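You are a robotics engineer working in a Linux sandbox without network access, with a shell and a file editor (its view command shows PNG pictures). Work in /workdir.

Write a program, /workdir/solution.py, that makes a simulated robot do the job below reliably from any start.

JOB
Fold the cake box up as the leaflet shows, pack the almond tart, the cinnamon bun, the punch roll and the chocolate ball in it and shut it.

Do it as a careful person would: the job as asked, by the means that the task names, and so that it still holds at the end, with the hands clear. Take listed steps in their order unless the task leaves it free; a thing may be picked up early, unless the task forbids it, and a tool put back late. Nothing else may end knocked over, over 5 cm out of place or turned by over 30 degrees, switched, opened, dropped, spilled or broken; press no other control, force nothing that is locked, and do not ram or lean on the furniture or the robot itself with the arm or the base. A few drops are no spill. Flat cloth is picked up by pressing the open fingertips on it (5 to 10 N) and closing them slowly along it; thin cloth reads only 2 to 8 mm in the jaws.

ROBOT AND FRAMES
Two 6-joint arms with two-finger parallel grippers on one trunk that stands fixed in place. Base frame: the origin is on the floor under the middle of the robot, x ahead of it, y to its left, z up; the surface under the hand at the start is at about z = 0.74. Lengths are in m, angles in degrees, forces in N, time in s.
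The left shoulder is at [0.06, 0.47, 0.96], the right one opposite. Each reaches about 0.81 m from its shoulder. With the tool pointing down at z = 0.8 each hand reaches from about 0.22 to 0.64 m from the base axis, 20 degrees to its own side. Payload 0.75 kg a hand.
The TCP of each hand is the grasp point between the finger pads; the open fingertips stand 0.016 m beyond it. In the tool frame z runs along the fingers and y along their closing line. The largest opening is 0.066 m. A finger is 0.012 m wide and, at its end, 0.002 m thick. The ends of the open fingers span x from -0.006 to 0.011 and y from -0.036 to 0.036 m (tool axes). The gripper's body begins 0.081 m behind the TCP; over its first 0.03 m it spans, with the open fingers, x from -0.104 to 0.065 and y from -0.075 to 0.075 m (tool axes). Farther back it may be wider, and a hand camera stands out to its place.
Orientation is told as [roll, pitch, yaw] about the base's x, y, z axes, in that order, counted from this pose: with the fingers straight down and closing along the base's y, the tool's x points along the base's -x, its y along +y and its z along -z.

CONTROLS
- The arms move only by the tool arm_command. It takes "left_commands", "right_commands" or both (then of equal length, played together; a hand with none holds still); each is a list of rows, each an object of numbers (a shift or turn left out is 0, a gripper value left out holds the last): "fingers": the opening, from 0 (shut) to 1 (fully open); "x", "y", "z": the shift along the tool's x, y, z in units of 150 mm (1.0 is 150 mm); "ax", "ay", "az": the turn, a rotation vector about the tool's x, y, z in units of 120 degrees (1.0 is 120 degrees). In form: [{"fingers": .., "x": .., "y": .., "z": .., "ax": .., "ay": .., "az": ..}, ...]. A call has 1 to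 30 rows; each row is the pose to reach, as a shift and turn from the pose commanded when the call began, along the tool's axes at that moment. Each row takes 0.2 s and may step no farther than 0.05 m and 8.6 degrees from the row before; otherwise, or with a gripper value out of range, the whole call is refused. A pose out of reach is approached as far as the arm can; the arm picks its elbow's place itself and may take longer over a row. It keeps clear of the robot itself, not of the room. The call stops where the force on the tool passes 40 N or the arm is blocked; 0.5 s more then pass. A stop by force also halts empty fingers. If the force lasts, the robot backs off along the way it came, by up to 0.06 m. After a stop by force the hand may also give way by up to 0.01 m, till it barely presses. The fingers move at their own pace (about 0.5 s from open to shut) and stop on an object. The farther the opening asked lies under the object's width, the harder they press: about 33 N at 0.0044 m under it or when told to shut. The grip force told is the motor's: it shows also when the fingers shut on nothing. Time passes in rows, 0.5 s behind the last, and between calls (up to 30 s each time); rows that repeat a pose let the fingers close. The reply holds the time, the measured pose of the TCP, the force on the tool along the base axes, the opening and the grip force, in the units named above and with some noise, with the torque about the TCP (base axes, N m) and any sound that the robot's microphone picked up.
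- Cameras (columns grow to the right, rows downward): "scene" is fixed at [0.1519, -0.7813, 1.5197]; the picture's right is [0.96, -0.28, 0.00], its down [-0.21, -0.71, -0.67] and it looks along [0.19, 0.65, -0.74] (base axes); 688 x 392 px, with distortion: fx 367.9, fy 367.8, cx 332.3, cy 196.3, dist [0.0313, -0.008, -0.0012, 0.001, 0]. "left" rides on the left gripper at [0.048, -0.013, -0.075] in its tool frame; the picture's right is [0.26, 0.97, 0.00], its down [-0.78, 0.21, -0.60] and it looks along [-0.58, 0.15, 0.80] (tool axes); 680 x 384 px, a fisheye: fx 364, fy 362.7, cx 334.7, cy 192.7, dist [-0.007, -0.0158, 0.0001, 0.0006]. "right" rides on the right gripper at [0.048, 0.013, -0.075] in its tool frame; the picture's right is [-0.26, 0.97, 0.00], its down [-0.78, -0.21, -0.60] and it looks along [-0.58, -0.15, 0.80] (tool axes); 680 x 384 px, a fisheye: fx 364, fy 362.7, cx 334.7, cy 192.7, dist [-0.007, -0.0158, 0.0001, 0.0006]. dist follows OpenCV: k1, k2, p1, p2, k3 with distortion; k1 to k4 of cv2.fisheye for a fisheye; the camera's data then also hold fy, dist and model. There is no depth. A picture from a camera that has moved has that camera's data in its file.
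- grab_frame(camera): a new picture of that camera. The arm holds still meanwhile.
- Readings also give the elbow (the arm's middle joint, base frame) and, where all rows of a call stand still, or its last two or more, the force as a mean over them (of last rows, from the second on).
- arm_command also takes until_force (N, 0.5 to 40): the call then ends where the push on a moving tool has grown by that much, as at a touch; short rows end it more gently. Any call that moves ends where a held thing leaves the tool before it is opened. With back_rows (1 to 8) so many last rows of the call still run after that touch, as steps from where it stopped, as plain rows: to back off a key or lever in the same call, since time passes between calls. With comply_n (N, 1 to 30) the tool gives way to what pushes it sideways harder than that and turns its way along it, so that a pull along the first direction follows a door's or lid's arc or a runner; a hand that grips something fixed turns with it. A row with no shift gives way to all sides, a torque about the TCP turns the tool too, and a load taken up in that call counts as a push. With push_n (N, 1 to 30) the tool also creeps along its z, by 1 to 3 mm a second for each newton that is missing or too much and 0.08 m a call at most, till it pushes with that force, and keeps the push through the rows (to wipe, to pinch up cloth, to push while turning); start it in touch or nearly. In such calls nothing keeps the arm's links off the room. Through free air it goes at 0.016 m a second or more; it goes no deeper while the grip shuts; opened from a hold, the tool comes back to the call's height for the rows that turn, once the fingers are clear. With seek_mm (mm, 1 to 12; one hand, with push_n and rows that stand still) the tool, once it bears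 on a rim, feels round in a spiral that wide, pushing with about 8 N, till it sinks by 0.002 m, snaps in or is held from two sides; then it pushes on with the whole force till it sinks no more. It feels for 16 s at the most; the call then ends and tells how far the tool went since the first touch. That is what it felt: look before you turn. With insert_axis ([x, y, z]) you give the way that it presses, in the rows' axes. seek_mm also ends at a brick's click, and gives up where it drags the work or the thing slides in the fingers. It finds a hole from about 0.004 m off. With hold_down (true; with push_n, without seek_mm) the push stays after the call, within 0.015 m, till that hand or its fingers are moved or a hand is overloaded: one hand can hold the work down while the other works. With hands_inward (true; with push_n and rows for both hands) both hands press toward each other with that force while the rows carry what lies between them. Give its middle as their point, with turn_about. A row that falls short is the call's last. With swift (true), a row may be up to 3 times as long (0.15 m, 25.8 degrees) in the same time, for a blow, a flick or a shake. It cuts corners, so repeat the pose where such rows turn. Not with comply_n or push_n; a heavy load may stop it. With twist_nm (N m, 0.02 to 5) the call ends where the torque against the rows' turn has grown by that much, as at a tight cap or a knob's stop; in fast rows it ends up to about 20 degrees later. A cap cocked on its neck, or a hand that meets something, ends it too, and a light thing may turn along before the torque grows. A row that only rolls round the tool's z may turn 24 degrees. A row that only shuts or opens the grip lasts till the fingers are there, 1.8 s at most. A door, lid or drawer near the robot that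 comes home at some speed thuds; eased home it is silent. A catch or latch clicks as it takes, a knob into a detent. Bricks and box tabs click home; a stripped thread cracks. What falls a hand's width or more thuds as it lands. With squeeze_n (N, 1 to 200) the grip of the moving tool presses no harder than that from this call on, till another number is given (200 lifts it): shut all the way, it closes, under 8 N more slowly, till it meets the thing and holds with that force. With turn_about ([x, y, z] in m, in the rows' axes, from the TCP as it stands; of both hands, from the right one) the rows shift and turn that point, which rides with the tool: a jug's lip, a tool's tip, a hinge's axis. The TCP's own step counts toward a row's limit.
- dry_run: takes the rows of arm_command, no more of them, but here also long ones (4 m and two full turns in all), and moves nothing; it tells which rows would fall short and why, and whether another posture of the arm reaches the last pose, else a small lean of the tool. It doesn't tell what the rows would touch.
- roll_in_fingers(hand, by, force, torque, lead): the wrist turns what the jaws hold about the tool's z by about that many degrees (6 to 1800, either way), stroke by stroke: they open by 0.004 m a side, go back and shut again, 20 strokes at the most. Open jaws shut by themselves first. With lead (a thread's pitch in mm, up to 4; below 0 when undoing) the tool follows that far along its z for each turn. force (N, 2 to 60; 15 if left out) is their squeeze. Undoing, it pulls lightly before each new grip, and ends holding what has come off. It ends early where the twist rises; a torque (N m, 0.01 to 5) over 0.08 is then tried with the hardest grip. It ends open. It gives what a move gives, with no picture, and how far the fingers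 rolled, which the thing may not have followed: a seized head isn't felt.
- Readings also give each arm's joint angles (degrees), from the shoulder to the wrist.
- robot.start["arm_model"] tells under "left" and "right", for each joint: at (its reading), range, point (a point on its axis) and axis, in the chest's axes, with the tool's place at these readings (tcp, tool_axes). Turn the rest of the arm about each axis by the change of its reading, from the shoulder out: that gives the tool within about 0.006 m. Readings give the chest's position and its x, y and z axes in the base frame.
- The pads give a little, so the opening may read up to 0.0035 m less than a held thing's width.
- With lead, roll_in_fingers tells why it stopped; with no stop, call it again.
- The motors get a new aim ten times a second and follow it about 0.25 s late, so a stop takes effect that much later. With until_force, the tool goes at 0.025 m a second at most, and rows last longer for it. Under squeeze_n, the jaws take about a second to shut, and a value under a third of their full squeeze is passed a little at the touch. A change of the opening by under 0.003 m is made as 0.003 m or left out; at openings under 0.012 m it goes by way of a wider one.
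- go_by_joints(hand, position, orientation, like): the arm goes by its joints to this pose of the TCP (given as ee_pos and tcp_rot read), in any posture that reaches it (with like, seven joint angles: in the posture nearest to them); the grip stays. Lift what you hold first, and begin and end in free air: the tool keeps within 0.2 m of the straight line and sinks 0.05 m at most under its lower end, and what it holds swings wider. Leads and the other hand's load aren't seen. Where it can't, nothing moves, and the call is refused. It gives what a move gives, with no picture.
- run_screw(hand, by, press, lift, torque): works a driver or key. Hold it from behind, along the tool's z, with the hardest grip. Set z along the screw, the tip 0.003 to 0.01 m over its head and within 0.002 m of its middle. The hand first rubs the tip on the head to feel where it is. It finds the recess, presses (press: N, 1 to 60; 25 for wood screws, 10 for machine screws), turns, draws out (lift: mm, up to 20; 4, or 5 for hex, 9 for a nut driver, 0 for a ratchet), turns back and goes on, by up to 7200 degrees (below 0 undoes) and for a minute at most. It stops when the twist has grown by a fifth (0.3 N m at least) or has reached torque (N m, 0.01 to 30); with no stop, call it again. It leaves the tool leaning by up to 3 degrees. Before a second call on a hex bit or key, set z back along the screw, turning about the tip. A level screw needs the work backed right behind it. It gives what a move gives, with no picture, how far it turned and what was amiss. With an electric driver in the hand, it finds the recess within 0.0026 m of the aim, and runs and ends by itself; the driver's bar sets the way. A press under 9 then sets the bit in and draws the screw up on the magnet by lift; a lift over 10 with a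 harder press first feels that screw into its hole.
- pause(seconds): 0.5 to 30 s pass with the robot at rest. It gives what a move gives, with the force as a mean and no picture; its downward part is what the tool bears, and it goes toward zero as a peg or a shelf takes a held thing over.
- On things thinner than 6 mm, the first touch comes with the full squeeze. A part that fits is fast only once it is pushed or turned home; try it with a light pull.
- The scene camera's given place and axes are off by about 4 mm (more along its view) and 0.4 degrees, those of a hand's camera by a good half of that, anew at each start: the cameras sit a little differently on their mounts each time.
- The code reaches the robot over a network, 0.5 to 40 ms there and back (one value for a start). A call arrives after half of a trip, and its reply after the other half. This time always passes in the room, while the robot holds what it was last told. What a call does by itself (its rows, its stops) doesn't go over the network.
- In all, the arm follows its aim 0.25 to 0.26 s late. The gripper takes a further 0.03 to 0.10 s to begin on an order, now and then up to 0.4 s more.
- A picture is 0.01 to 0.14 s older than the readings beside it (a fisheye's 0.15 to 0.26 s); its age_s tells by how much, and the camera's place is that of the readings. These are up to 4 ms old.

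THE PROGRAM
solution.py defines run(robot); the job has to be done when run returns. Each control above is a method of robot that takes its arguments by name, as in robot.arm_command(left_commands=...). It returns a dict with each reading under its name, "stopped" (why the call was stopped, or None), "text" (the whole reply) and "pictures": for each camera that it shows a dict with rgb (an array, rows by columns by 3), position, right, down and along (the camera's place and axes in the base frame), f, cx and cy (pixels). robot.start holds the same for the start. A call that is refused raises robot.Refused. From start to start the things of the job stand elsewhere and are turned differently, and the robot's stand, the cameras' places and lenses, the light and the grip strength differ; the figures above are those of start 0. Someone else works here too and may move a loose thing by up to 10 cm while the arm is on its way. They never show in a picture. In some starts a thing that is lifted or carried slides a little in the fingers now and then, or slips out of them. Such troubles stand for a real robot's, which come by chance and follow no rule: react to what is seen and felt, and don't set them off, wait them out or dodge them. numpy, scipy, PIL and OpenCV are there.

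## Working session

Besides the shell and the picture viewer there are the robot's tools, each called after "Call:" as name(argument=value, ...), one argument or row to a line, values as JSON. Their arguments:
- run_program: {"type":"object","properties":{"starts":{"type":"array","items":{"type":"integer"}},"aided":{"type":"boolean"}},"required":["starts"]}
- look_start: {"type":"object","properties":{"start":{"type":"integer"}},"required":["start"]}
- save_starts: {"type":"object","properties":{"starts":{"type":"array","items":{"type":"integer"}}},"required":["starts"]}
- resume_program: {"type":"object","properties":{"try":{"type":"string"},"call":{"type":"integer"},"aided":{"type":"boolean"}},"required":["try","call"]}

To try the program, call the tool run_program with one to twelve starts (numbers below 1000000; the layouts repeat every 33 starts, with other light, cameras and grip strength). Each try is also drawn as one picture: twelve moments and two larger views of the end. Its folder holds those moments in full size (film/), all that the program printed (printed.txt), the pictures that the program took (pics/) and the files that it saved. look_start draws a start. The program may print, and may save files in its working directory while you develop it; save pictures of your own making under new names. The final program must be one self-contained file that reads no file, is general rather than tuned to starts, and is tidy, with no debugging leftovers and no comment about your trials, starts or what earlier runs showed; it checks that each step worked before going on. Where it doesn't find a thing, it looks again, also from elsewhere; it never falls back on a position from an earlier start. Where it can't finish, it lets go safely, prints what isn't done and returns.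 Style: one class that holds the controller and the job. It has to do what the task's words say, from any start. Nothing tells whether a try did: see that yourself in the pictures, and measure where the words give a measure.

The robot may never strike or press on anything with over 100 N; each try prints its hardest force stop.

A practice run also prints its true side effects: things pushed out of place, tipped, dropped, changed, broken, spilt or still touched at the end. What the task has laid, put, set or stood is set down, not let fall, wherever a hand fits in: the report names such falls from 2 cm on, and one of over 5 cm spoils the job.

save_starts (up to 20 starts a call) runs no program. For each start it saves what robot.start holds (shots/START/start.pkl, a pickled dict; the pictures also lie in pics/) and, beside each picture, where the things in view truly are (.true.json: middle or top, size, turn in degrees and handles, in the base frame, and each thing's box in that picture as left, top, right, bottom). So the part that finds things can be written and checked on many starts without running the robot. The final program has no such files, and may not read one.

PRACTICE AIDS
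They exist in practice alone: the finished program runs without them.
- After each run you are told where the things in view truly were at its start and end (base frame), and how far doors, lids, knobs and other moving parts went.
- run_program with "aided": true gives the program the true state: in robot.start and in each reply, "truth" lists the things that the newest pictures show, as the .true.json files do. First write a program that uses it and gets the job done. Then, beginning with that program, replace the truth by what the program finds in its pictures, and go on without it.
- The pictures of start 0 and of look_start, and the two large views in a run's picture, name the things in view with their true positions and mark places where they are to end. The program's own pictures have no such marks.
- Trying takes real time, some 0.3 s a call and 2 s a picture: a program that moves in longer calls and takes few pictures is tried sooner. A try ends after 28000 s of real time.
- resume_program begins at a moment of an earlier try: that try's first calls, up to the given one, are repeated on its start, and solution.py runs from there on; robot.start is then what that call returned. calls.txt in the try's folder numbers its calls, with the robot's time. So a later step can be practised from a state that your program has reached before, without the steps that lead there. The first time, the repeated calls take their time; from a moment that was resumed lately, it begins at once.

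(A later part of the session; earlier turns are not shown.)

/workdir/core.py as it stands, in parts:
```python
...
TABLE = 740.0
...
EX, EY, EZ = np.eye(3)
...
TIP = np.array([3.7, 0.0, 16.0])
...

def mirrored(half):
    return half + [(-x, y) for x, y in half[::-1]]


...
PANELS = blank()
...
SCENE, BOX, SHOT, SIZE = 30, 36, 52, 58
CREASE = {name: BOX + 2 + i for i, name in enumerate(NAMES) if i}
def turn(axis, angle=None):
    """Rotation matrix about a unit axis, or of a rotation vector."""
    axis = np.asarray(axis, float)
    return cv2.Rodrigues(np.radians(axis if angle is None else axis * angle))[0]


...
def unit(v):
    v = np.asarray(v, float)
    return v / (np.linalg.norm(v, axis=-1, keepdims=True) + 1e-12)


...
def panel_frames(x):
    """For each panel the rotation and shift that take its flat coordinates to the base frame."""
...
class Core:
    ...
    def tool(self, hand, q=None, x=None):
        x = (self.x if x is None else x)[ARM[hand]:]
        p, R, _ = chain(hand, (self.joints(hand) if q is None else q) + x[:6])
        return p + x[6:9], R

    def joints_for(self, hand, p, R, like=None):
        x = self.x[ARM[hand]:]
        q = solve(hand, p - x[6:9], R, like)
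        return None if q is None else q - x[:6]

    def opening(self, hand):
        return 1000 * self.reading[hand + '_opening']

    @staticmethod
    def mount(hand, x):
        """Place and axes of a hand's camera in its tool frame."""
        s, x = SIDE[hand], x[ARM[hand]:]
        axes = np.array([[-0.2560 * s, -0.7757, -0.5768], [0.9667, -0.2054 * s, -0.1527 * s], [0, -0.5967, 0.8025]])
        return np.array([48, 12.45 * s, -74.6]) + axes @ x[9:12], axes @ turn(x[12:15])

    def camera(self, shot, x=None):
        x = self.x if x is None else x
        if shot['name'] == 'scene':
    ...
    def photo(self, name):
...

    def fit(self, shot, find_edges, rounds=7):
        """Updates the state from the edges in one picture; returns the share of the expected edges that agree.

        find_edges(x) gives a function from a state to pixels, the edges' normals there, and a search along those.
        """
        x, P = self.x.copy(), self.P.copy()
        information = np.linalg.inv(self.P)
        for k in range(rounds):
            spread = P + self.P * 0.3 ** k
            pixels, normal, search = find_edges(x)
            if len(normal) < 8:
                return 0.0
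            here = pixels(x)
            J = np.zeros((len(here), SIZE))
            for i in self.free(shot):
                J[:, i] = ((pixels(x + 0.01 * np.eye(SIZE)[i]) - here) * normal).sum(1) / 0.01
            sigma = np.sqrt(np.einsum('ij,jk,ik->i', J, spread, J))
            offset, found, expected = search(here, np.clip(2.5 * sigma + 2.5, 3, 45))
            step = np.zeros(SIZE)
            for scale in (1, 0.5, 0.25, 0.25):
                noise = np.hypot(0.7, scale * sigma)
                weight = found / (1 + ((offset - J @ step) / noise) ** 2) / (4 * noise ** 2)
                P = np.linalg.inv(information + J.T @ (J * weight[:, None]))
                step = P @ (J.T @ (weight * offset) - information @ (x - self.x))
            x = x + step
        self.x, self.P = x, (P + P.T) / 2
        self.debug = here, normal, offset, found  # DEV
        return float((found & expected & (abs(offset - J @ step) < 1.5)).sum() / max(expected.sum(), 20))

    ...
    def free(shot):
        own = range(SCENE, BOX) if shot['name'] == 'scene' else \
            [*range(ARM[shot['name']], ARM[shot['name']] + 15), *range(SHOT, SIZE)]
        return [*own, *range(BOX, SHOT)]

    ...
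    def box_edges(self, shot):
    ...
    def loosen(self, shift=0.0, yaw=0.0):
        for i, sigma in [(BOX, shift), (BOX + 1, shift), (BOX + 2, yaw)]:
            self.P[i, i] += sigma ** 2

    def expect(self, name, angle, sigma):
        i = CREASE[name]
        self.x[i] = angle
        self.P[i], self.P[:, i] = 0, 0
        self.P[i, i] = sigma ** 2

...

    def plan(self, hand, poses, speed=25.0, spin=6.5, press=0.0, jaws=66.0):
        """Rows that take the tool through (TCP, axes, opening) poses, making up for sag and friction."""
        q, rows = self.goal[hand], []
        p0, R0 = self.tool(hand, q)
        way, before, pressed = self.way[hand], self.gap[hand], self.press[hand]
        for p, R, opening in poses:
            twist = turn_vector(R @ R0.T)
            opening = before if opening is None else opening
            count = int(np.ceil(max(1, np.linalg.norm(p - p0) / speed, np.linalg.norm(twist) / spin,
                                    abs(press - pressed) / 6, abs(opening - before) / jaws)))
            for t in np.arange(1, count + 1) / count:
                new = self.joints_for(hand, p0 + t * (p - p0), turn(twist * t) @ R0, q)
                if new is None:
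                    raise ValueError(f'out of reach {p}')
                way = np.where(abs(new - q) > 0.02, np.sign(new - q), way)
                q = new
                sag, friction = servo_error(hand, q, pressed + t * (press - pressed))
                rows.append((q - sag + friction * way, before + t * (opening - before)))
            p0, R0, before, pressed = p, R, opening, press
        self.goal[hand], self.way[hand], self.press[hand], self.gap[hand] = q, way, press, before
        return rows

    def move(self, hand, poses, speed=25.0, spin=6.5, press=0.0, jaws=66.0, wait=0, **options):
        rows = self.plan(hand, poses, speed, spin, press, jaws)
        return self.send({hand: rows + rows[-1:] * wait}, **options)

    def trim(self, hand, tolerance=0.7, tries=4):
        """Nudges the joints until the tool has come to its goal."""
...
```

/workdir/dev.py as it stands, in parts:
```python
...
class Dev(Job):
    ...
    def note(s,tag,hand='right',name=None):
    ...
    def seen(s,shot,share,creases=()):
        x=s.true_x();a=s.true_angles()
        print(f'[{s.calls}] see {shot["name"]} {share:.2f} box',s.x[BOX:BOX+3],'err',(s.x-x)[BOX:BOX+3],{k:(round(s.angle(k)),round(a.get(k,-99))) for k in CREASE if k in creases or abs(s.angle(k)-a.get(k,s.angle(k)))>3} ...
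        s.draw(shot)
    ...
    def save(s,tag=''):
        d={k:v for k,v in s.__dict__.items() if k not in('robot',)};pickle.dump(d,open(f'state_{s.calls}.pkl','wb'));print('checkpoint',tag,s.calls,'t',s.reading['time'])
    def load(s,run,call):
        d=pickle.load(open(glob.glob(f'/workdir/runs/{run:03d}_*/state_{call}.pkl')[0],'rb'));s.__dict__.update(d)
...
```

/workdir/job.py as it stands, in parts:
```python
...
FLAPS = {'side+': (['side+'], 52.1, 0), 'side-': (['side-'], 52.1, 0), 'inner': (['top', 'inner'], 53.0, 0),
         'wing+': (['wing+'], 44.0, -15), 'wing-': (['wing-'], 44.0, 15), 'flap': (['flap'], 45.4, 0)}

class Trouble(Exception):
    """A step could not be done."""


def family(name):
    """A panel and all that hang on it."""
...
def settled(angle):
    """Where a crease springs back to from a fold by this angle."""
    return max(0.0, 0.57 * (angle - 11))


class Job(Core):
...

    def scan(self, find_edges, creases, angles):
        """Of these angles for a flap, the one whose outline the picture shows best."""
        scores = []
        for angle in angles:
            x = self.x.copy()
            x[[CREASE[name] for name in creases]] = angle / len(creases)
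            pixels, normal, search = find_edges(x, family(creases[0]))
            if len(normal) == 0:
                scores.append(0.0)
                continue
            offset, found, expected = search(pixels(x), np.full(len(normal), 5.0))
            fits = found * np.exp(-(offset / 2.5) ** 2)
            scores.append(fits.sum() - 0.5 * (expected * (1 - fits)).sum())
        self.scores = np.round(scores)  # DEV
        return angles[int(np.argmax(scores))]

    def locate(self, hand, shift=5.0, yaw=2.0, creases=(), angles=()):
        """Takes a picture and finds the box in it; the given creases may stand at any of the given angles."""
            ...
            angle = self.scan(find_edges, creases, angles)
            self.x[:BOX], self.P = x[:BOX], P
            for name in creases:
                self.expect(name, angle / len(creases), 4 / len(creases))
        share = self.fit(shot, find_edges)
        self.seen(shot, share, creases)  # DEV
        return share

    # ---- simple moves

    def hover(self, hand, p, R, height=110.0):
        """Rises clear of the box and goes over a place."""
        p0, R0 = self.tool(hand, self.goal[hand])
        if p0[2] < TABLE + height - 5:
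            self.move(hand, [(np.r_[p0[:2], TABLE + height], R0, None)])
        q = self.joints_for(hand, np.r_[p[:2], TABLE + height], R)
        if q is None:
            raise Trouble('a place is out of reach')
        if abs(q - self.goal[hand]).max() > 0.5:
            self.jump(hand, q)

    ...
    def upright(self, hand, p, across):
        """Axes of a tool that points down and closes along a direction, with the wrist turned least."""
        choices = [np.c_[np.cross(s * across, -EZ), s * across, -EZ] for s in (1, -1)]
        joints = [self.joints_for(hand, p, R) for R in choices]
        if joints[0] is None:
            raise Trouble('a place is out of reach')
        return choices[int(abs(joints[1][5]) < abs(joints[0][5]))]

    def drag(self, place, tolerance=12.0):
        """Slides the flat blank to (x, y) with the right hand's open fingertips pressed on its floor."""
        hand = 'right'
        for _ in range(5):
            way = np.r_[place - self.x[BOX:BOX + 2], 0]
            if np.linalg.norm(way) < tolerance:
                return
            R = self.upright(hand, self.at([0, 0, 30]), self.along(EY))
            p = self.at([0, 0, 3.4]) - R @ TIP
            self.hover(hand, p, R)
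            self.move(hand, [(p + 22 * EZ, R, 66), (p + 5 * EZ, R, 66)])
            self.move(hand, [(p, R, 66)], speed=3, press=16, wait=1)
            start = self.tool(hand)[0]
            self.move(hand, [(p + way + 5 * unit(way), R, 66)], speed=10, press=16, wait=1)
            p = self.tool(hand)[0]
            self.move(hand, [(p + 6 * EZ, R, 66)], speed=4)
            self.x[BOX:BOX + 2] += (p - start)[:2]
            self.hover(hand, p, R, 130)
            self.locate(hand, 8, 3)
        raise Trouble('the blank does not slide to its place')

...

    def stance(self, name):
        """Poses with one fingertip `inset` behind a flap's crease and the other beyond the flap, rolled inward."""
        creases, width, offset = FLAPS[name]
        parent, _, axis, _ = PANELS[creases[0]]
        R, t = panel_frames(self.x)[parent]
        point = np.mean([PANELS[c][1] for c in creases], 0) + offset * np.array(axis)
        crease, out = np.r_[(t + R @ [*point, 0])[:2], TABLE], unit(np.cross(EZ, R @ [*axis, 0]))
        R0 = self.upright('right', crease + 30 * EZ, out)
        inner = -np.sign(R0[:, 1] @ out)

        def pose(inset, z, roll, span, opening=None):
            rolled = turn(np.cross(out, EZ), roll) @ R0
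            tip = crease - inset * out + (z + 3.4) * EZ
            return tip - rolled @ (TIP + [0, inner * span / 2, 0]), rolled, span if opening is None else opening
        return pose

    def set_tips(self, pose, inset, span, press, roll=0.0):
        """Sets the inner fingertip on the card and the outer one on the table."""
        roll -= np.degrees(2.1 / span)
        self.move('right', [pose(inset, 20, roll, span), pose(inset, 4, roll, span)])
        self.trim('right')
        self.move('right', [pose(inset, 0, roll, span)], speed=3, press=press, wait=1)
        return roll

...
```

Call:
resume_program(
  try="034_start28",
  call=37,
  aided=true,
)

```text
start 28: the program crashed; ended at 249 s after 183 calls; force stops 0; side effects: none; picture: runs/035_start28/film.png
truly, at the start (base frame, m): cake box middle [0.349, -0.249, 0.741], turned 167.0 degrees; almond tart middle [0.412, 0.036, 0.752], turned 81.0 degrees; cake box inside top [0.349, -0.25, 0.742], turned 167.0 degrees; cinnamon bun middle [0.583, 0.078, 0.753], turned -101.0 degrees; punch roll middle [0.266, 0.167, 0.752], turned 53.0 degrees; chocolate ball middle [0.298, 0.084, 0.756], turned -142.0 degrees; cake box right side middle [0.242, -0.225, 0.741], turned to -0.0 degrees (shut 90.0, open 0.0); cake box front wall middle [0.374, -0.138, 0.741], turned to -0.0 degrees (shut 90.0, open 0.0); cake box back wall middle [0.324, -0.359, 0.741], turned to -0.0 degrees (shut 90.0, open 0.0); cake box left side middle [0.456, -0.273, 0.741], turned to -0.0 degrees (shut 90.0, open 0.0); cake box right front ear middle [0.267, -0.113, 0.741], turned to -0.0 degrees (shut 90.0, open 0.0); cake box inner wall middle [0.386, -0.083, 0.741], turned to -0.0 degrees (shut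 90.0, open 0.0); cake box wall top middle [0.38, -0.111, 0.741], turned to -0.0 degrees (shut 90.0, open 0.0); cake box right back ear middle [0.218, -0.334, 0.741], turned to 0.0 degrees (shut 90.0, open 0.0); cake box left front ear middle [0.481, -0.162, 0.741], turned to -0.0 degrees (shut 90.0, open 0.0); cake box left back ear middle [0.431, -0.382, 0.741], turned to 0.0 degrees (shut 90.0, open 0.0)
truly, at the end (base frame, m): cake box middle [0.352, -0.2, 0.741], turned 162.0 degrees; almond tart middle [0.412, 0.036, 0.752], turned 81.0 degrees; cake box inside top [0.352, -0.201, 0.742], turned 162.0 degrees; cinnamon bun middle [0.583, 0.078, 0.753], turned -101.0 degrees; punch roll middle [0.266, 0.167, 0.752], turned 53.0 degrees; chocolate ball middle [0.298, 0.084, 0.756], turned -142.0 degrees; cake box left side middle [0.453, -0.233, 0.755], turned to 31.3 degrees (shut 90.0, open 0.0); cake box left front ear middle [0.488, -0.125, 0.754], turned to 0.1 degrees (shut 90.0, open 0.0); cake box left back ear middle [0.417, -0.34, 0.754], turned to 0.0 degrees (shut 90.0, open 0.0); cake box front wall middle [0.388, -0.093, 0.741], turned to 0.4 degrees (shut 90.0, open 0.0); cake box back wall middle [0.317, -0.308, 0.741], turned to -0.0 degrees (shut 90.0, open 0.0); cake box wall top middle [0.397, -0.066, 0.741], turned to -0.0 degrees (shut 90.0, open 0.0); cake box right side middle [0.248, -0.166, 0.741], turned to 0.1 degrees (shut 90.0, open 0.0); cake box inner wall middle [0.405, -0.039, 0.742], turned to -0.0 degrees (shut 90.0, open 0.0); cake box right front ear middle [0.284, -0.058, 0.741], turned to 0.0 degrees (shut 90.0, open 0.0); cake box right back ear middle [0.213, -0.273, 0.741], turned to 0.1 degrees (shut 90.0, open 0.0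)
truly, parts that move: cake box right side turns from 90 (shut) to 0 (open) degrees: -0 at the start, -0 to 0.1 on the way, 0.1 at the end; cake box front wall turns from 90 (shut) to 0 (open) degrees: -0 at the start, -0 to 0.4 on the way, 0.4 at the end; cake box back wall turns from 90 (shut) to 0 (open) degrees: -0 at the start, -0.1 to -0 on the way, -0 at the end; cake box left side turns from 90 (shut) to 0 (open) degrees: -0 at the start, -0.1 to 119.9 on the way, 31.3 at the end; cake box right front ear turns from 90 (shut) to 0 (open) degrees: -0 at the start, -0 to -0 on the way, 0 at the end; cake box inner wall turns from 90 (shut) to 0 (open) degrees: -0 at the start, -0 to -0 on the way, -0 at the end; cake box wall top turns from 90 (shut) to 0 (open) degrees: -0 at the start, -0 to -0 on the way, -0 at the end; cake box right back ear turns from 90 (shut) to 0 (open) degrees: 0 at the start, 0 to 0.1 on the way, 0.1 at the end

[115] side- rolled: in (-4.0, 3.7) out (34.4, 39.8) op 52.7 g 0.1 F 0,18 | 50.5
[121] see right 0.76 box [ 365.8 -201.5  164.7] err [ 0.8 -0.3  0.5] {'side-': (5, 22)}
[127] side- down: in (-5.7, 2.9) out (56.8, 0.8) op 62.6 g 0.1 F -2,16 | 21.7
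[128] side- squeeze: in (-4.2, 2.9) out (47.9, 1.2) op 52.1 g 0.0 F 8,9 | 21.7
[129] side- rolled: in (-5.0, 3.6) out (42.8, 24.3) op 52.1 g 0.1 F 4,9 | 41.9
[130] side- rolled: in (-5.5, 3.7) out (31.7, 38.6) op 51.0 g 0.0 F 2,17 | 61.4
[136] see right 0.94 box [ 361.7 -201.8  164.1] err [-0.1  0.2  0. ] {'side-': (28, 29)}
[142] side- down: in (-7.7, 2.9) out (54.4, 0.8) op 62.1 g 0.0 F -1,13 | 28.8
[145] side- closed: in (-4.8, 2.8) out (43.0, 3.0) op 47.8 g 4.8 F 7,9 | 29.9
[146] side- rolled: in (-5.4, 3.8) out (28.6, 33.5) op 45.1 g 0.1 F 1,16 | 72.9
[152] see right 0.95 box [ 351.6 -201.7  164.2] err [-0.   0.1 -0.2] {'side-': (35, 36)}
[158] side- down: in (-8.1, 3.1) out (48.8, 0.8) op 57.0 g 0.0 F -3,16 | 35.6
[171] side- closed: in (-1.0, 2.9) out (7.6, 2.9) op 8.6 g 1.0 F 5,8 | 77.4
[172] side- rolled: in (-2.2, 3.7) out (3.0, 8.4) op 7.0 g 0.1 F 2,18 | 119.9
[179] see right 0.21 box [ 362.9 -203.5  160.9] err [20.2 -3.1 -4.1] {'side-': (12, 61)}
[185] side- down: in (12.8, 3.1) out (78.3, 1.2) op 65.6 g 0.1 F -1,12 | 0.3
[201] side- closed: in (12.9, 3.1) out (21.3, 3.1) op 8.4 g 0.0 F 7,7 | 0.0
[202] side- rolled: in (11.7, 3.8) out (16.7, 8.3) op 6.7 g 0.1 F 4,15 | -0.0
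[209] see right 0.47 box [ 361.5 -207.1  162.8] err [ 6.4 -5.3  1.1] {'side-': (44, 17)}
[215] side- down: in (1.3, 3.1) out (53.9, 1.0) op 52.7 g 0.1 F -2,14 | 17.1
[216] side- closed: in (2.0, 3.2) out (48.7, 3.4) op 46.7 g 5.8 F 7,8 | 17.7
[217] side- rolled: in (-0.2, 4.2) out (34.3, 34.5) op 45.9 g 3.8 F 0,18 | 59.8
[218] STOP stopped in row 4 (right hand): the held thing left the tool; the commanded pose is now the measured one: tips [-84.6   2.7   6.8] [-118.4    2.8   36.2] op 44.8 g 0.4 F [-1. -2.  0.] | box [ 355.5 -201.3  161.5] 0 {'side-': 57}
Traceback (most recent call last):
  File "solution.py", line 6, in run
    s.lift_flap('side-');s.save()
    ~~~~~~~~~~~^^^^^^^^^
  File "/workdir/job.py", line 200, in lift_flap
    raise Trouble(f'the {name} does not come up')
job.Trouble: the side- does not come up
```

```bash
cd /workdir; cat runs/035_*/printed.txt | head -40
```

```text
[45] see right 1.00 box [ 387.1 -202.   166.6] err [-0.   0.8  0.1] {}
checkpoint A 45 t 48.7
[48] see right 0.99 box [ 387.6 -202.7  166.7] err [ 0.5 -0.   0.2] {'side-': (-1, 0)}
[54] side- down: in (-6.3, 2.9) out (55.8, 0.8) op 62.1 g 0.0 F -3,18 | 0.1
[55] side- squeeze: in (-1.9, 2.7) out (51.6, 0.9) op 53.5 g 4.4 F 8,9 | 0.0
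[56] side- rolled: in (-2.0, 3.7) out (44.9, 23.9) op 51.0 g 0.0 F 5,9 | 0.1
[57] side- rolled: in (-2.6, 3.6) out (34.1, 38.3) op 50.5 g 0.1 F 2,15 | 0.1
[63] see right 0.74 box [ 383.6 -203.   166. ] err [ 1.7 -0.6  0.6] {'side-': (33, 0)}
[68] side- down: in (-6.1, 4.4) out (51.6, 2.3) op 57.8 g 0.1 F -4,16 | -0.1
[70] side- closed: in (-0.1, 2.9) out (51.2, 3.0) op 51.3 g 8.8 F 8,8 | 0.2
[71] side- rolled: in (-0.9, 3.7) out (34.2, 34.4) op 46.7 g 0.0 F 2,16 | 0.5
[77] see right 0.73 box [ 377.1 -202.7  165.9] err [ 1.1 -0.4  0.5] {'side-': (30, 0)}
[83] side- down: in (-4.8, 2.9) out (54.9, 0.9) op 59.7 g 0.0 F -3,12 | 0.5
[84] side- closed: in (-2.6, 2.8) out (51.7, 3.0) op 54.3 g 4.8 F 8,8 | 2.6
[85] side- rolled: in (-3.9, 3.7) out (34.5, 37.3) op 51.0 g 0.0 F 0,18 | 3.1
[91] see right 1.00 box [ 373.6 -201.6  165. ] err [ 1.4 -0.5  0.4] {'side-': (1, 3)}
[97] side- down: in (-5.5, 3.4) out (56.8, 0.6) op 62.4 g 0.1 F -3,21 | 3.1
[98] side- squeeze: in (2.4, 2.5) out (55.2, 0.6) op 52.9 g 1.4 F 8,10 | 3.0
[99] side- rolled: in (1.2, 3.5) out (48.3, 23.9) op 51.3 g 0.1 F 7,8 | 3.0
[100] side- rolled: in (0.7, 3.6) out (37.6, 38.1) op 50.5 g 0.0 F 2,16 | 3.0
[106] see right 1.00 box [ 368.7 -201.9  165.2] err [ 0.9 -0.1  0.3] {'side-': (1, 3)}
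[112] side- down: in (-5.9, 2.8) out (57.0, 1.3) op 62.9 g 0.0 F -1,16 | 3.0
[113] side- squeeze: in (-3.3, 2.7) out (51.8, 1.7) op 55.1 g 5.8 F 7,9 | 3.5
[114] side- rolled: in (-3.5, 3.4) out (46.0, 25.0) op 54.0 g 2.8 F 4,10 | 29.9
[115] side- rolled: in (-4.0, 3.7) out (34.4, 39.8) op 52.7 g 0.1 F 0,18 | 50.5
[121] see right 0.76 box [ 365.8 -201.5  164.7] err [ 0.8 -0.3  0.5] {'side-': (5, 22)}
[127] side- down: in (-5.7, 2.9) out (56.8, 0.8) op 62.6 g 0.1 F -2,16 | 21.7
[128] side- squeeze: in (-4.2, 2.9) out (47.9, 1.2) op 52.1 g 0.0 F 8,9 | 21.7
[129] side- rolled: in (-5.0, 3.6) out (42.8, 24.3) op 52.1 g 0.1 F 4,9 | 41.9
[130] side- rolled: in (-5.5, 3.7) out (31.7, 38.6) op 51.0 g 0.0 F 2,17 | 61.4
[136] see right 0.94 box [ 361.7 -201.8  164.1] err [-0.1  0.2  0. ] {'side-': (28, 29)}
[142] side- down: in (-7.7, 2.9) out (54.4, 0.8) op 62.1 g 0.0 F -1,13 | 28.8
[145] side- closed: in (-4.8, 2.8) out (43.0, 3.0) op 47.8 g 4.8 F 7,9 | 29.9
[146] side- rolled: in (-5.4, 3.8) out (28.6, 33.5) op 45.1 g 0.1 F 1,16 | 72.9
[152] see right 0.95 box [ 351.6 -201.7  164.2] err [-0.   0.1 -0.2] {'side-': (35, 36)}
[158] side- down: in (-8.1, 3.1) out (48.8, 0.8) op 57.0 g 0.0 F -3,16 | 35.6
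[171] side- closed: in (-1.0, 2.9) out (7.6, 2.9) op 8.6 g 1.0 F 5,8 | 77.4
[172] side- rolled: in (-2.2, 3.7) out (3.0, 8.4) op 7.0 g 0.1 F 2,18 | 119.9
[179] see right 0.21 box [ 362.9 -203.5  160.9] err [20.2 -3.1 -4.1] {'side-': (12, 61)}
[185] side- down: in (12.8, 3.1) out (78.3, 1.2) op 65.6 g 0.1 F -1,12 | 0.3
```

```bash
cd /workdir && python3 mont.py 35 fit 2 0.7 63,121,152,179
```

```text
(no output)
```

View /workdir/v/a.png

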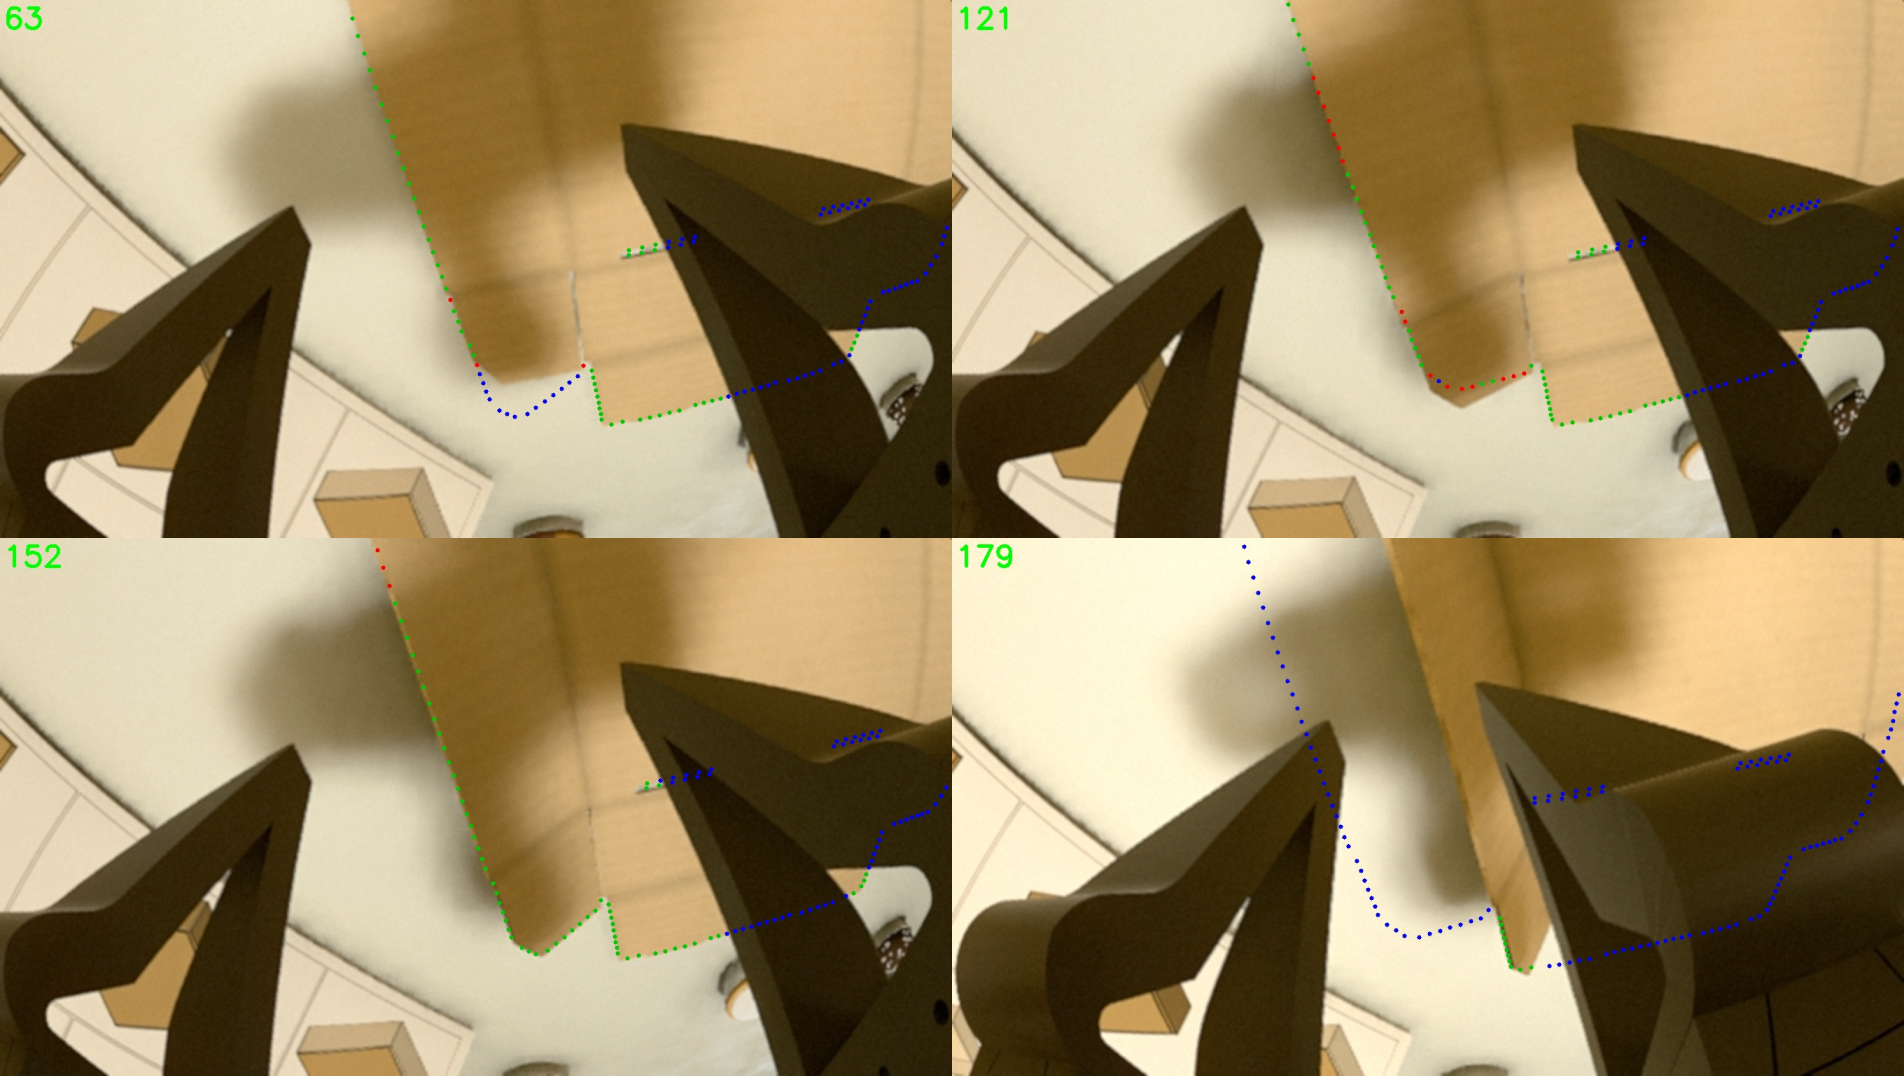

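```bash
cd /workdir && python3 - <<'E'
s=open('core.py').read()
s=s.replace("def fit(self, shot, find_edges, rounds=7):","def fit(self, shot, find_edges, rounds=7, free=None):")
s=s.replace("for i in self.free(shot):","for i in free or self.free(shot):")
s=s.replace("""    @staticmethod
    def free(shot):""","""    def free(self, shot):""")
s=s.replace("return [*own, *range(BOX, SHOT)]","return [*own, *(i for i in range(BOX, SHOT) if self.P[i, i] > 0.001)]")
s=s.replace("def plan(self, hand, poses, speed=25.0, spin=6.5, press=0.0, jaws=66.0):","def plan(self, hand, poses, speed=25.0, spin=6.5, press=0.0, jaws=66.0, steady=False):")
s=s.replace("way = np.where(abs(new - q) > 0.02, np.sign(new - q), way)","way = np.where((abs(new - q) > 0.02) & (not steady), np.sign(new - q), way)")
s=s.replace("jaws=66.0, wait=0, **options):\n        rows = self.plan(hand, poses, speed, spin, press, jaws)","jaws=66.0, steady=False, wait=0, **options):\n        rows = self.plan(hand, poses, speed, spin, press, jaws, steady)")
s=s.replace("raise ValueError(f'out of reach {p}')","raise Trouble('a place is out of reach')")
s=s.replace("def mirrored(half):",'''class Trouble(Exception):
    """A step could not be done."""


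def mirrored(half):''')
open('core.py','w').write(s)
s=open('job.py').read()
s=s.replace('''class Trouble(Exception):
    """A step could not be done."""


''','')
a=s.index("    def scan(self"); b=s.index("    # ---- simple moves")
s=s[:a]+'''    def locate(self, hand, shift=5.0, yaw=2.0, guesses=({},), doubt=4.0):
        """Takes a picture and finds the box in it, starting from each guess of some creases' angles."""
        shot = self.photo(hand)
        find_edges = self.box_edges(shot)
        self.loosen(shift, yaw)
        x, P, fits = self.x, self.P, []
        for guess in guesses:
            self.x, self.P = x.copy(), P.copy()
            for name, angle in guess.items():
                self.expect(name, angle, doubt)
            prior = self.P.copy()
            free = [BOX, BOX + 1, BOX + 2] + [CREASE[name] for name in guess]
            fits.append((self.fit(shot, find_edges, 5, free) if len(guesses) > 1 else 0, self.x, prior))
        self.scores = [round(f[0], 2) for f in fits]  # DEV
        _, best, self.P = max(fits, key=lambda fit: fit[0])
        self.x = np.r_[x[:BOX], best[BOX:SHOT], x[SHOT:]]
        share = self.fit(shot, find_edges)
        self.seen(shot, share, guesses[0])  # DEV
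        if share < 0.7:
            self.x, self.P = x, P
        return share >= 0.7

    def inspect(self, p, R, shift=5.0, yaw=2.0, guesses=({},), doubt=4.0, hand='right'):
        """Finds the box from above a place, or failing that from elsewhere."""
        for k, (height, spin) in enumerate([(170, 0), (220, 35), (220, -35), (150, 70)]):
            self.hover(hand, p, turn(EZ, spin) @ R, height)
            if self.locate(hand, shift * (1 + k), yaw * (1 + k), guesses, doubt):
                return
        raise Trouble('the box is not found')

'''+s[b:]
s=s.replace('''        if p0[2] < TABLE + height - 5:
            self.move(hand, [(np.r_[p0[:2], TABLE + height], R0, None)])
''','''        if p0[2] < TABLE + 105 or self.gap[hand] < 66:
            above = np.r_[p0[:2], max(p0[2], TABLE + 110)]
            self.move(hand, [(above, R0, None), (above, R0, 66)], speed=40)
''')
s=s.replace('''            self.hover(hand, p, R, 130)
            self.locate(hand, 8, 3)
''','''            self.inspect(p, R, 8, 3)
''')
a=s.index("    def set_tips(self")
s=s[:a]+'''    def bear_down(self, hand, pose, force):
        """Comes down onto a pose and presses there until the arm reads this force."""
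        self.move(hand, [pose], speed=3, press=0.7 * force, wait=1)
        for _ in range(3):
            missing = force - self.reading[hand + '_contact_force'][2]
            if abs(missing) < 2 or self.reading['stopped']:
                break
            self.move(hand, [pose], press=min(self.press[hand] + 1.2 * missing, 55), steady=True, wait=1)

    def set_tips(self, pose, inset, span, force, drop=1.25):
        """Sets the inner fingertip on the card and the outer one `drop` lower; returns the roll for that."""
        roll = -np.degrees(drop / span)
        self.move('right', [pose(inset, 25, roll, span), pose(inset, 4, roll, span)])
        self.trim('right')
        self.bear_down('right', pose(inset, 0, roll, span), force)
        return roll

    def pressed(self, poses, **options):
        """Moves the right hand on while it keeps its press."""
        return self.move('right', poses, press=self.press['right'], steady=True, **options)

    def take_off(self, opening):
        """Eases the press, opens the fingers and draws them away along their length."""
        for _ in range(2):
            p, R = self.tool('right')
            p = p + (3 + 0.5 * abs(R[2, 1]) * (opening - self.opening('right'))) * EZ
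            if self.move('right', [(p, R, opening), (p, R, opening), (p + 25 * EZ - 50 * R[:, 2], R, opening)]):
                return

    def follow_tips(self, name):
        """Takes the crease to lie just beyond the inner fingertip, which drags the blank a little."""
        p, R = self.tool('right')
        crease, out = self.crease(name)
        tip = min((p + R @ (TIP + [0, s * self.opening('right') / 2, 0]) - crease) @ out for s in (1, -1))
        self.x[BOX:BOX + 2] += (tip + 3) * out[:2]

    def prise(self, name, attempt):
        """Lifts a flat flap: its edge is squeezed toward a fingertip behind the crease, and the hand rolls."""
        width, inset = FLAPS[name][1], 6.5
        self.hover('right', *self.stance(name)(inset, 0, 0, 55)[:2], 70)
        self.locate('right', 1, 0.3)
        pose = self.stance(name)
        roll = self.set_tips(pose, inset, width + inset + 3, 29, (1.25, 0.7, 1.8)[attempt % 3])
        self.note('down', name=name)  # DEV
        span, squeeze = width + inset - 2.5, width + inset - 6
        self.pressed([pose(inset, 0, roll, span, squeeze)], wait=1)
        self.note('squeeze', name=name)  # DEV
        self.pressed([pose(inset, 0, 22, span - 1, squeeze)], spin=4.5)  # DEV
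        self.note('rolled', name=name)  # DEV
        self.pressed([pose(inset, 0, 44, span - 2, squeeze)], spin=4.5)
        self.note('rolled', name=name)  # DEV
        self.follow_tips(name)
        self.take_off(min(66, width + 12))

    def lever(self, name):
        """Folds a flap whose edge stands off the table: closes on it as far as it gives way, then rolls."""
        creases, width, _ = FLAPS[name]
        pose, inset, angle = self.stance(name), 8, self.angle(*creases)
        self.hover('right', *pose(inset, 0, 0, 55)[:2])
        span = width * np.cos(np.radians(angle)) + inset
        self.set_tips(pose, inset, min(66, span + 6), 25, 0)
        self.note('down', name=name)  # DEV
        for _ in range(3):
            if angle > 32:
                self.pressed([pose(inset, 0, 0, inset, inset - 1)], jaws=3.5, wait=1)
                span = inset - 1
            else:
                span -= 4
                self.pressed([pose(inset, 0, 0, span + 2, span)], wait=1)
            self.note('closed', name=name)  # DEV
            self.pressed([pose(inset, 0, 43, span + 1, span)], spin=5.5)
            self.note('rolled', name=name)  # DEV
            self.pressed([pose(inset, 0, 0, span + 1, span)])
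            self.note('back', name=name)  # DEV
            if angle > 32 or not self.press['right']:
                break
            angle = settled(angle + 46)
            span = width * np.cos(np.radians(angle)) + inset - 2
        self.follow_tips(name)
        self.take_off(min(66, span + 22))

    def lift_flap(self, name):
        creases, failed = FLAPS[name][0], 0
        angles = [self.angle(*creases)]
        for _ in range(10):
            guesses = [{crease: angle / len(creases) for crease in creases} for angle in angles]
            self.inspect(*self.stance(name)(7, 0, 0, 55)[:2], guesses=guesses, doubt=6 / len(creases))
            angle, angles = self.angle(*creases), range(0, 73, 12)
            if angle > 52:
                return
            if angle < 9:
                self.prise(name, failed)
                failed += 1
            else:
                self.lever(name)
        raise Trouble(f'the {name} does not come up')
'''
a=s.index("    def stance(self"); b=s.index("        R0 = self.upright('right', crease + 30")
s=s[:a]+'''    def crease(self, name):
        """The point on the table under a flap's crease where it is worked, and the way out over the flap."""
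        creases, _, offset = FLAPS[name]
        parent, _, axis, _ = PANELS[creases[0]]
        R, t = panel_frames(self.x)[parent]
        point = np.mean([PANELS[c][1] for c in creases], 0) + offset * np.array(axis)
        return np.r_[(t + R @ [*point, 0])[:2], TABLE], unit(np.cross(EZ, R @ [*axis, 0]))

    def stance(self, name):
        """Poses with one fingertip `inset` behind a flap's crease and the other beyond the flap, rolled inward."""
        crease, out = self.crease(name)
'''+s[b:]
open('job.py','w').write(s)
s=open('dev.py').read()
s=s.replace("abs(s.angle(k)-a.get(k,s.angle(k)))>3})","abs(s.angle(k)-a.get(k,s.angle(k)))>3},s.scores if len(getattr(s,'scores',[]))>1 else '')")
open('dev.py','w').write(s)
E
cat > solution.py <<'E'
import sys;sys.path.insert(0,'/workdir')
from dev import *
def run(robot):
    s=Dev(robot);s.load(35,45)
    s.lift_flap('side-');s.save()
    s.lift_flap('side+');s.save()
E
```

```text
(no output)
```

Call:
resume_program(
  try="035_start28",
  call=45,
  aided=true,
)

```text
start 28: the program crashed; ended at 462 s after 336 calls; force stops 4, the hardest at 49 N; side effects: none; picture: runs/036_start28/film.png
truly, at the start (base frame, m): cake box middle [0.349, -0.249, 0.741], turned 167.0 degrees; almond tart middle [0.412, 0.036, 0.752], turned 81.0 degrees; cake box inside top [0.349, -0.25, 0.742], turned 167.0 degrees; cinnamon bun middle [0.583, 0.078, 0.753], turned -101.0 degrees; punch roll middle [0.266, 0.167, 0.752], turned 53.0 degrees; chocolate ball middle [0.298, 0.084, 0.756], turned -142.0 degrees; cake box right side middle [0.242, -0.225, 0.741], turned to -0.0 degrees (shut 90.0, open 0.0); cake box front wall middle [0.374, -0.138, 0.741], turned to -0.0 degrees (shut 90.0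, open 0.0); cake box back wall middle [0.324, -0.359, 0.741], turned to -0.0 degrees (shut 90.0, open 0.0); cake box left side middle [0.456, -0.273, 0.741], turned to -0.0 degrees (shut 90.0, open 0.0); cake box right front ear middle [0.267, -0.113, 0.741], turned to -0.0 degrees (shut 90.0, open 0.0); cake box inner wall middle [0.386, -0.083, 0.741], turned to -0.0 degrees (shut 90.0, open 0.0); cake box wall top middle [0.38, -0.111, 0.741], turned to -0.0 degrees (shut 90.0, open 0.0); cake box right back ear middle [0.218, -0.334, 0.741], turned to 0.0 degrees (shut 90.0, open 0.0); cake box left front ear middle [0.481, -0.162, 0.741], turned to -0.0 degrees (shut 90.0, open 0.0); cake box left back ear middle [0.431, -0.382, 0.741], turned to 0.0 degrees (shut 90.0, open 0.0)
truly, at the end (base frame, m): cake box middle [0.349, -0.194, 0.741], turned 169.0 degrees; almond tart middle [0.412, 0.036, 0.752], turned 81.0 degrees; cake box inside top [0.349, -0.195, 0.742], turned 169.0 degrees; cinnamon bun middle [0.583, 0.078, 0.753], turned -101.0 degrees; punch roll middle [0.266, 0.167, 0.752], turned 53.0 degrees; chocolate ball middle [0.298, 0.084, 0.756], turned -142.0 degrees; cake box left side middle [0.441, -0.213, 0.765], turned to 66.3 degrees (shut 90.0, open 0.0); cake box right side middle [0.242, -0.172, 0.741], turned to 0.0 degrees (shut 90.0, open 0.0); cake box front wall middle [0.372, -0.083, 0.741], turned to 0.0 degrees (shut 90.0, open 0.0); cake box left front ear middle [0.464, -0.101, 0.765], turned to -0.0 degrees (shut 90.0, open 0.0); cake box back wall middle [0.327, -0.305, 0.741], turned to -0.0 degrees (shut 90.0, open 0.0); cake box left back ear middle [0.419, -0.323, 0.765], turned to 0.1 degrees (shut 90.0, open 0.0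); cake box right front ear middle [0.265, -0.061, 0.741], turned to 0.3 degrees (shut 90.0, open 0.0); cake box wall top middle [0.377, -0.055, 0.741], turned to -0.0 degrees (shut 90.0, open 0.0); cake box right back ear middle [0.22, -0.283, 0.741], turned to 0.0 degrees (shut 90.0, open 0.0); cake box inner wall middle [0.383, -0.028, 0.741], turned to -0.0 degrees (shut 90.0, open 0.0)
truly, parts that move: cake box right side turns from 90 (shut) to 0 (open) degrees: -0 at the start, -0 to -0 on the way, 0 at the end; cake box front wall turns from 90 (shut) to 0 (open) degrees: -0 at the start, -0 to 0.5 on the way, 0 at the end; cake box back wall turns from 90 (shut) to 0 (open) degrees: -0 at the start, -0 to 0.1 on the way, -0 at the end; cake box left side turns from 90 (shut) to 0 (open) degrees: -0 at the start, -0 to 131.9 on the way, 66.3 at the end; cake box right front ear turns from 90 (shut) to 0 (open) degrees: -0 at the start, -0 to 0.3 on the way, 0.3 at the end; cake box inner wall turns from 90 (shut) to 0 (open) degrees: -0 at the start, -0 to -0 on the way, -0 at the end; cake box wall top turns from 90 (shut) to 0 (open) degrees: -0 at the start, -0 to -0 on the way, -0 at the end; cake box right back ear turns from 90 (shut) to 0 (open) degrees: 0 at the start, 0 to 0 on the way, 0 at the end
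3.2  168.4] err [0.2 0.9 0. ] {'side+': (-3, 0)} [1.0, 1.0, 0.87, 0.77, 0.76, 0.72, 0.73]
[308] see right 0.94 box [ 349.9 -193.3  168.5] err [0.8 0.8 0.1] {} 
[317] side+ down: in (-3.9, 34.9) out (58.2, 34.7) op 62.1 g 0.2 F -0,2 | 0.0
[318] side+ squeeze: in (0.3, 33.6) out (53.2, 33.6) op 52.9 g 0.0 F 2,3 | 0.0
[319] side+ rolled: in (-8.1, 30.6) out (41.3, 49.6) op 52.9 g 0.0 F 3,2 | 0.0
[320] side+ rolled: in (-18.0, 22.9) out (22.8, 56.6) op 52.9 g 0.0 F 4,3 | 0.0
[325] see right 1.00 box [ 350.  -193.   168.4] err [0.9 1.  0. ] {'side+': (-3, 0)} [1.0, 1.0, 0.88, 0.74, 0.72, 0.7, 0.7]
[328] see right 0.93 box [ 350.1 -193.   168.4] err [1.  1.1 0. ] {} 
[337] side+ down: in (-2.7, 36.6) out (59.4, 37.1) op 62.1 g 0.1 F 1,2 | 0.0
[338] side+ squeeze: in (1.1, 35.2) out (54.0, 35.8) op 52.9 g 0.0 F 1,3 | 0.0
[339] side+ rolled: in (-7.6, 33.7) out (41.8, 52.5) op 52.9 g 0.1 F 4,2 | 0.0
[340] side+ rolled: in (-17.6, 25.7) out (23.3, 59.3) op 52.9 g 0.1 F 3,3 | 0.0
[345] see right 1.00 box [ 350.1 -193.3  168.4] err [0.9 0.8 0. ] {'side+': (-3, 0)} [1.0, 1.0, 0.88, 0.73, 0.73, 0.72, 0.69]
[348] see right 0.94 box [ 350.3 -193.2  168.4] err [1.1 0.8 0.1] {} 
[357] side+ down: in (-8.7, 87.1) out (53.4, 87.8) op 62.1 g 0.2 F 0,2 | 0.0
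[358] side+ squeeze: in (-5.8, 85.8) out (47.1, 86.5) op 52.9 g 0.0 F 2,1 | 0.0
[359] side+ rolled: in (-13.5, 83.5) out (35.5, 103.3) op 52.9 g 0.1 F 4,1 | 0.0
[360] side+ rolled: in (-23.1, 76.3) out (17.0, 110.8) op 52.9 g 0.0 F 5,2 | 0.0
[365] see right 1.00 box [ 349.6 -193.1  168.4] err [0.4 0.9 0. ] {'side+': (-3, 0)} [1.0, 0.99, 0.89, 0.83, 0.77, 0.73, 0.7]
[368] see right 0.94 box [ 350.1 -193.1  168.4] err [1. 1. 0.] {} 
[377] side+ down: in (-6.6, 82.1) out (55.5, 82.9) op 62.1 g 0.1 F -0,1 | 0.0
[378] side+ squeeze: in (-3.4, 81.5) out (49.5, 82.3) op 52.9 g 0.1 F 1,1 | 0.0
[379] side+ rolled: in (-10.1, 78.1) out (39.2, 97.5) op 52.9 g 0.1 F 4,2 | 0.0
[380] side+ rolled: in (-19.9, 70.6) out (20.2, 105.0) op 52.9 g 0.0 F 4,2 | 0.0
Traceback (most recent call last):
  File "solution.py", line 6, in run
    s.lift_flap('side+');s.save()
    ~~~~~~~~~~~^^^^^^^^^
  File "/workdir/job.py", line 231, in lift_flap
    raise Trouble(f'the {name} does not come up')
core.Trouble: the side+ does not come up
```

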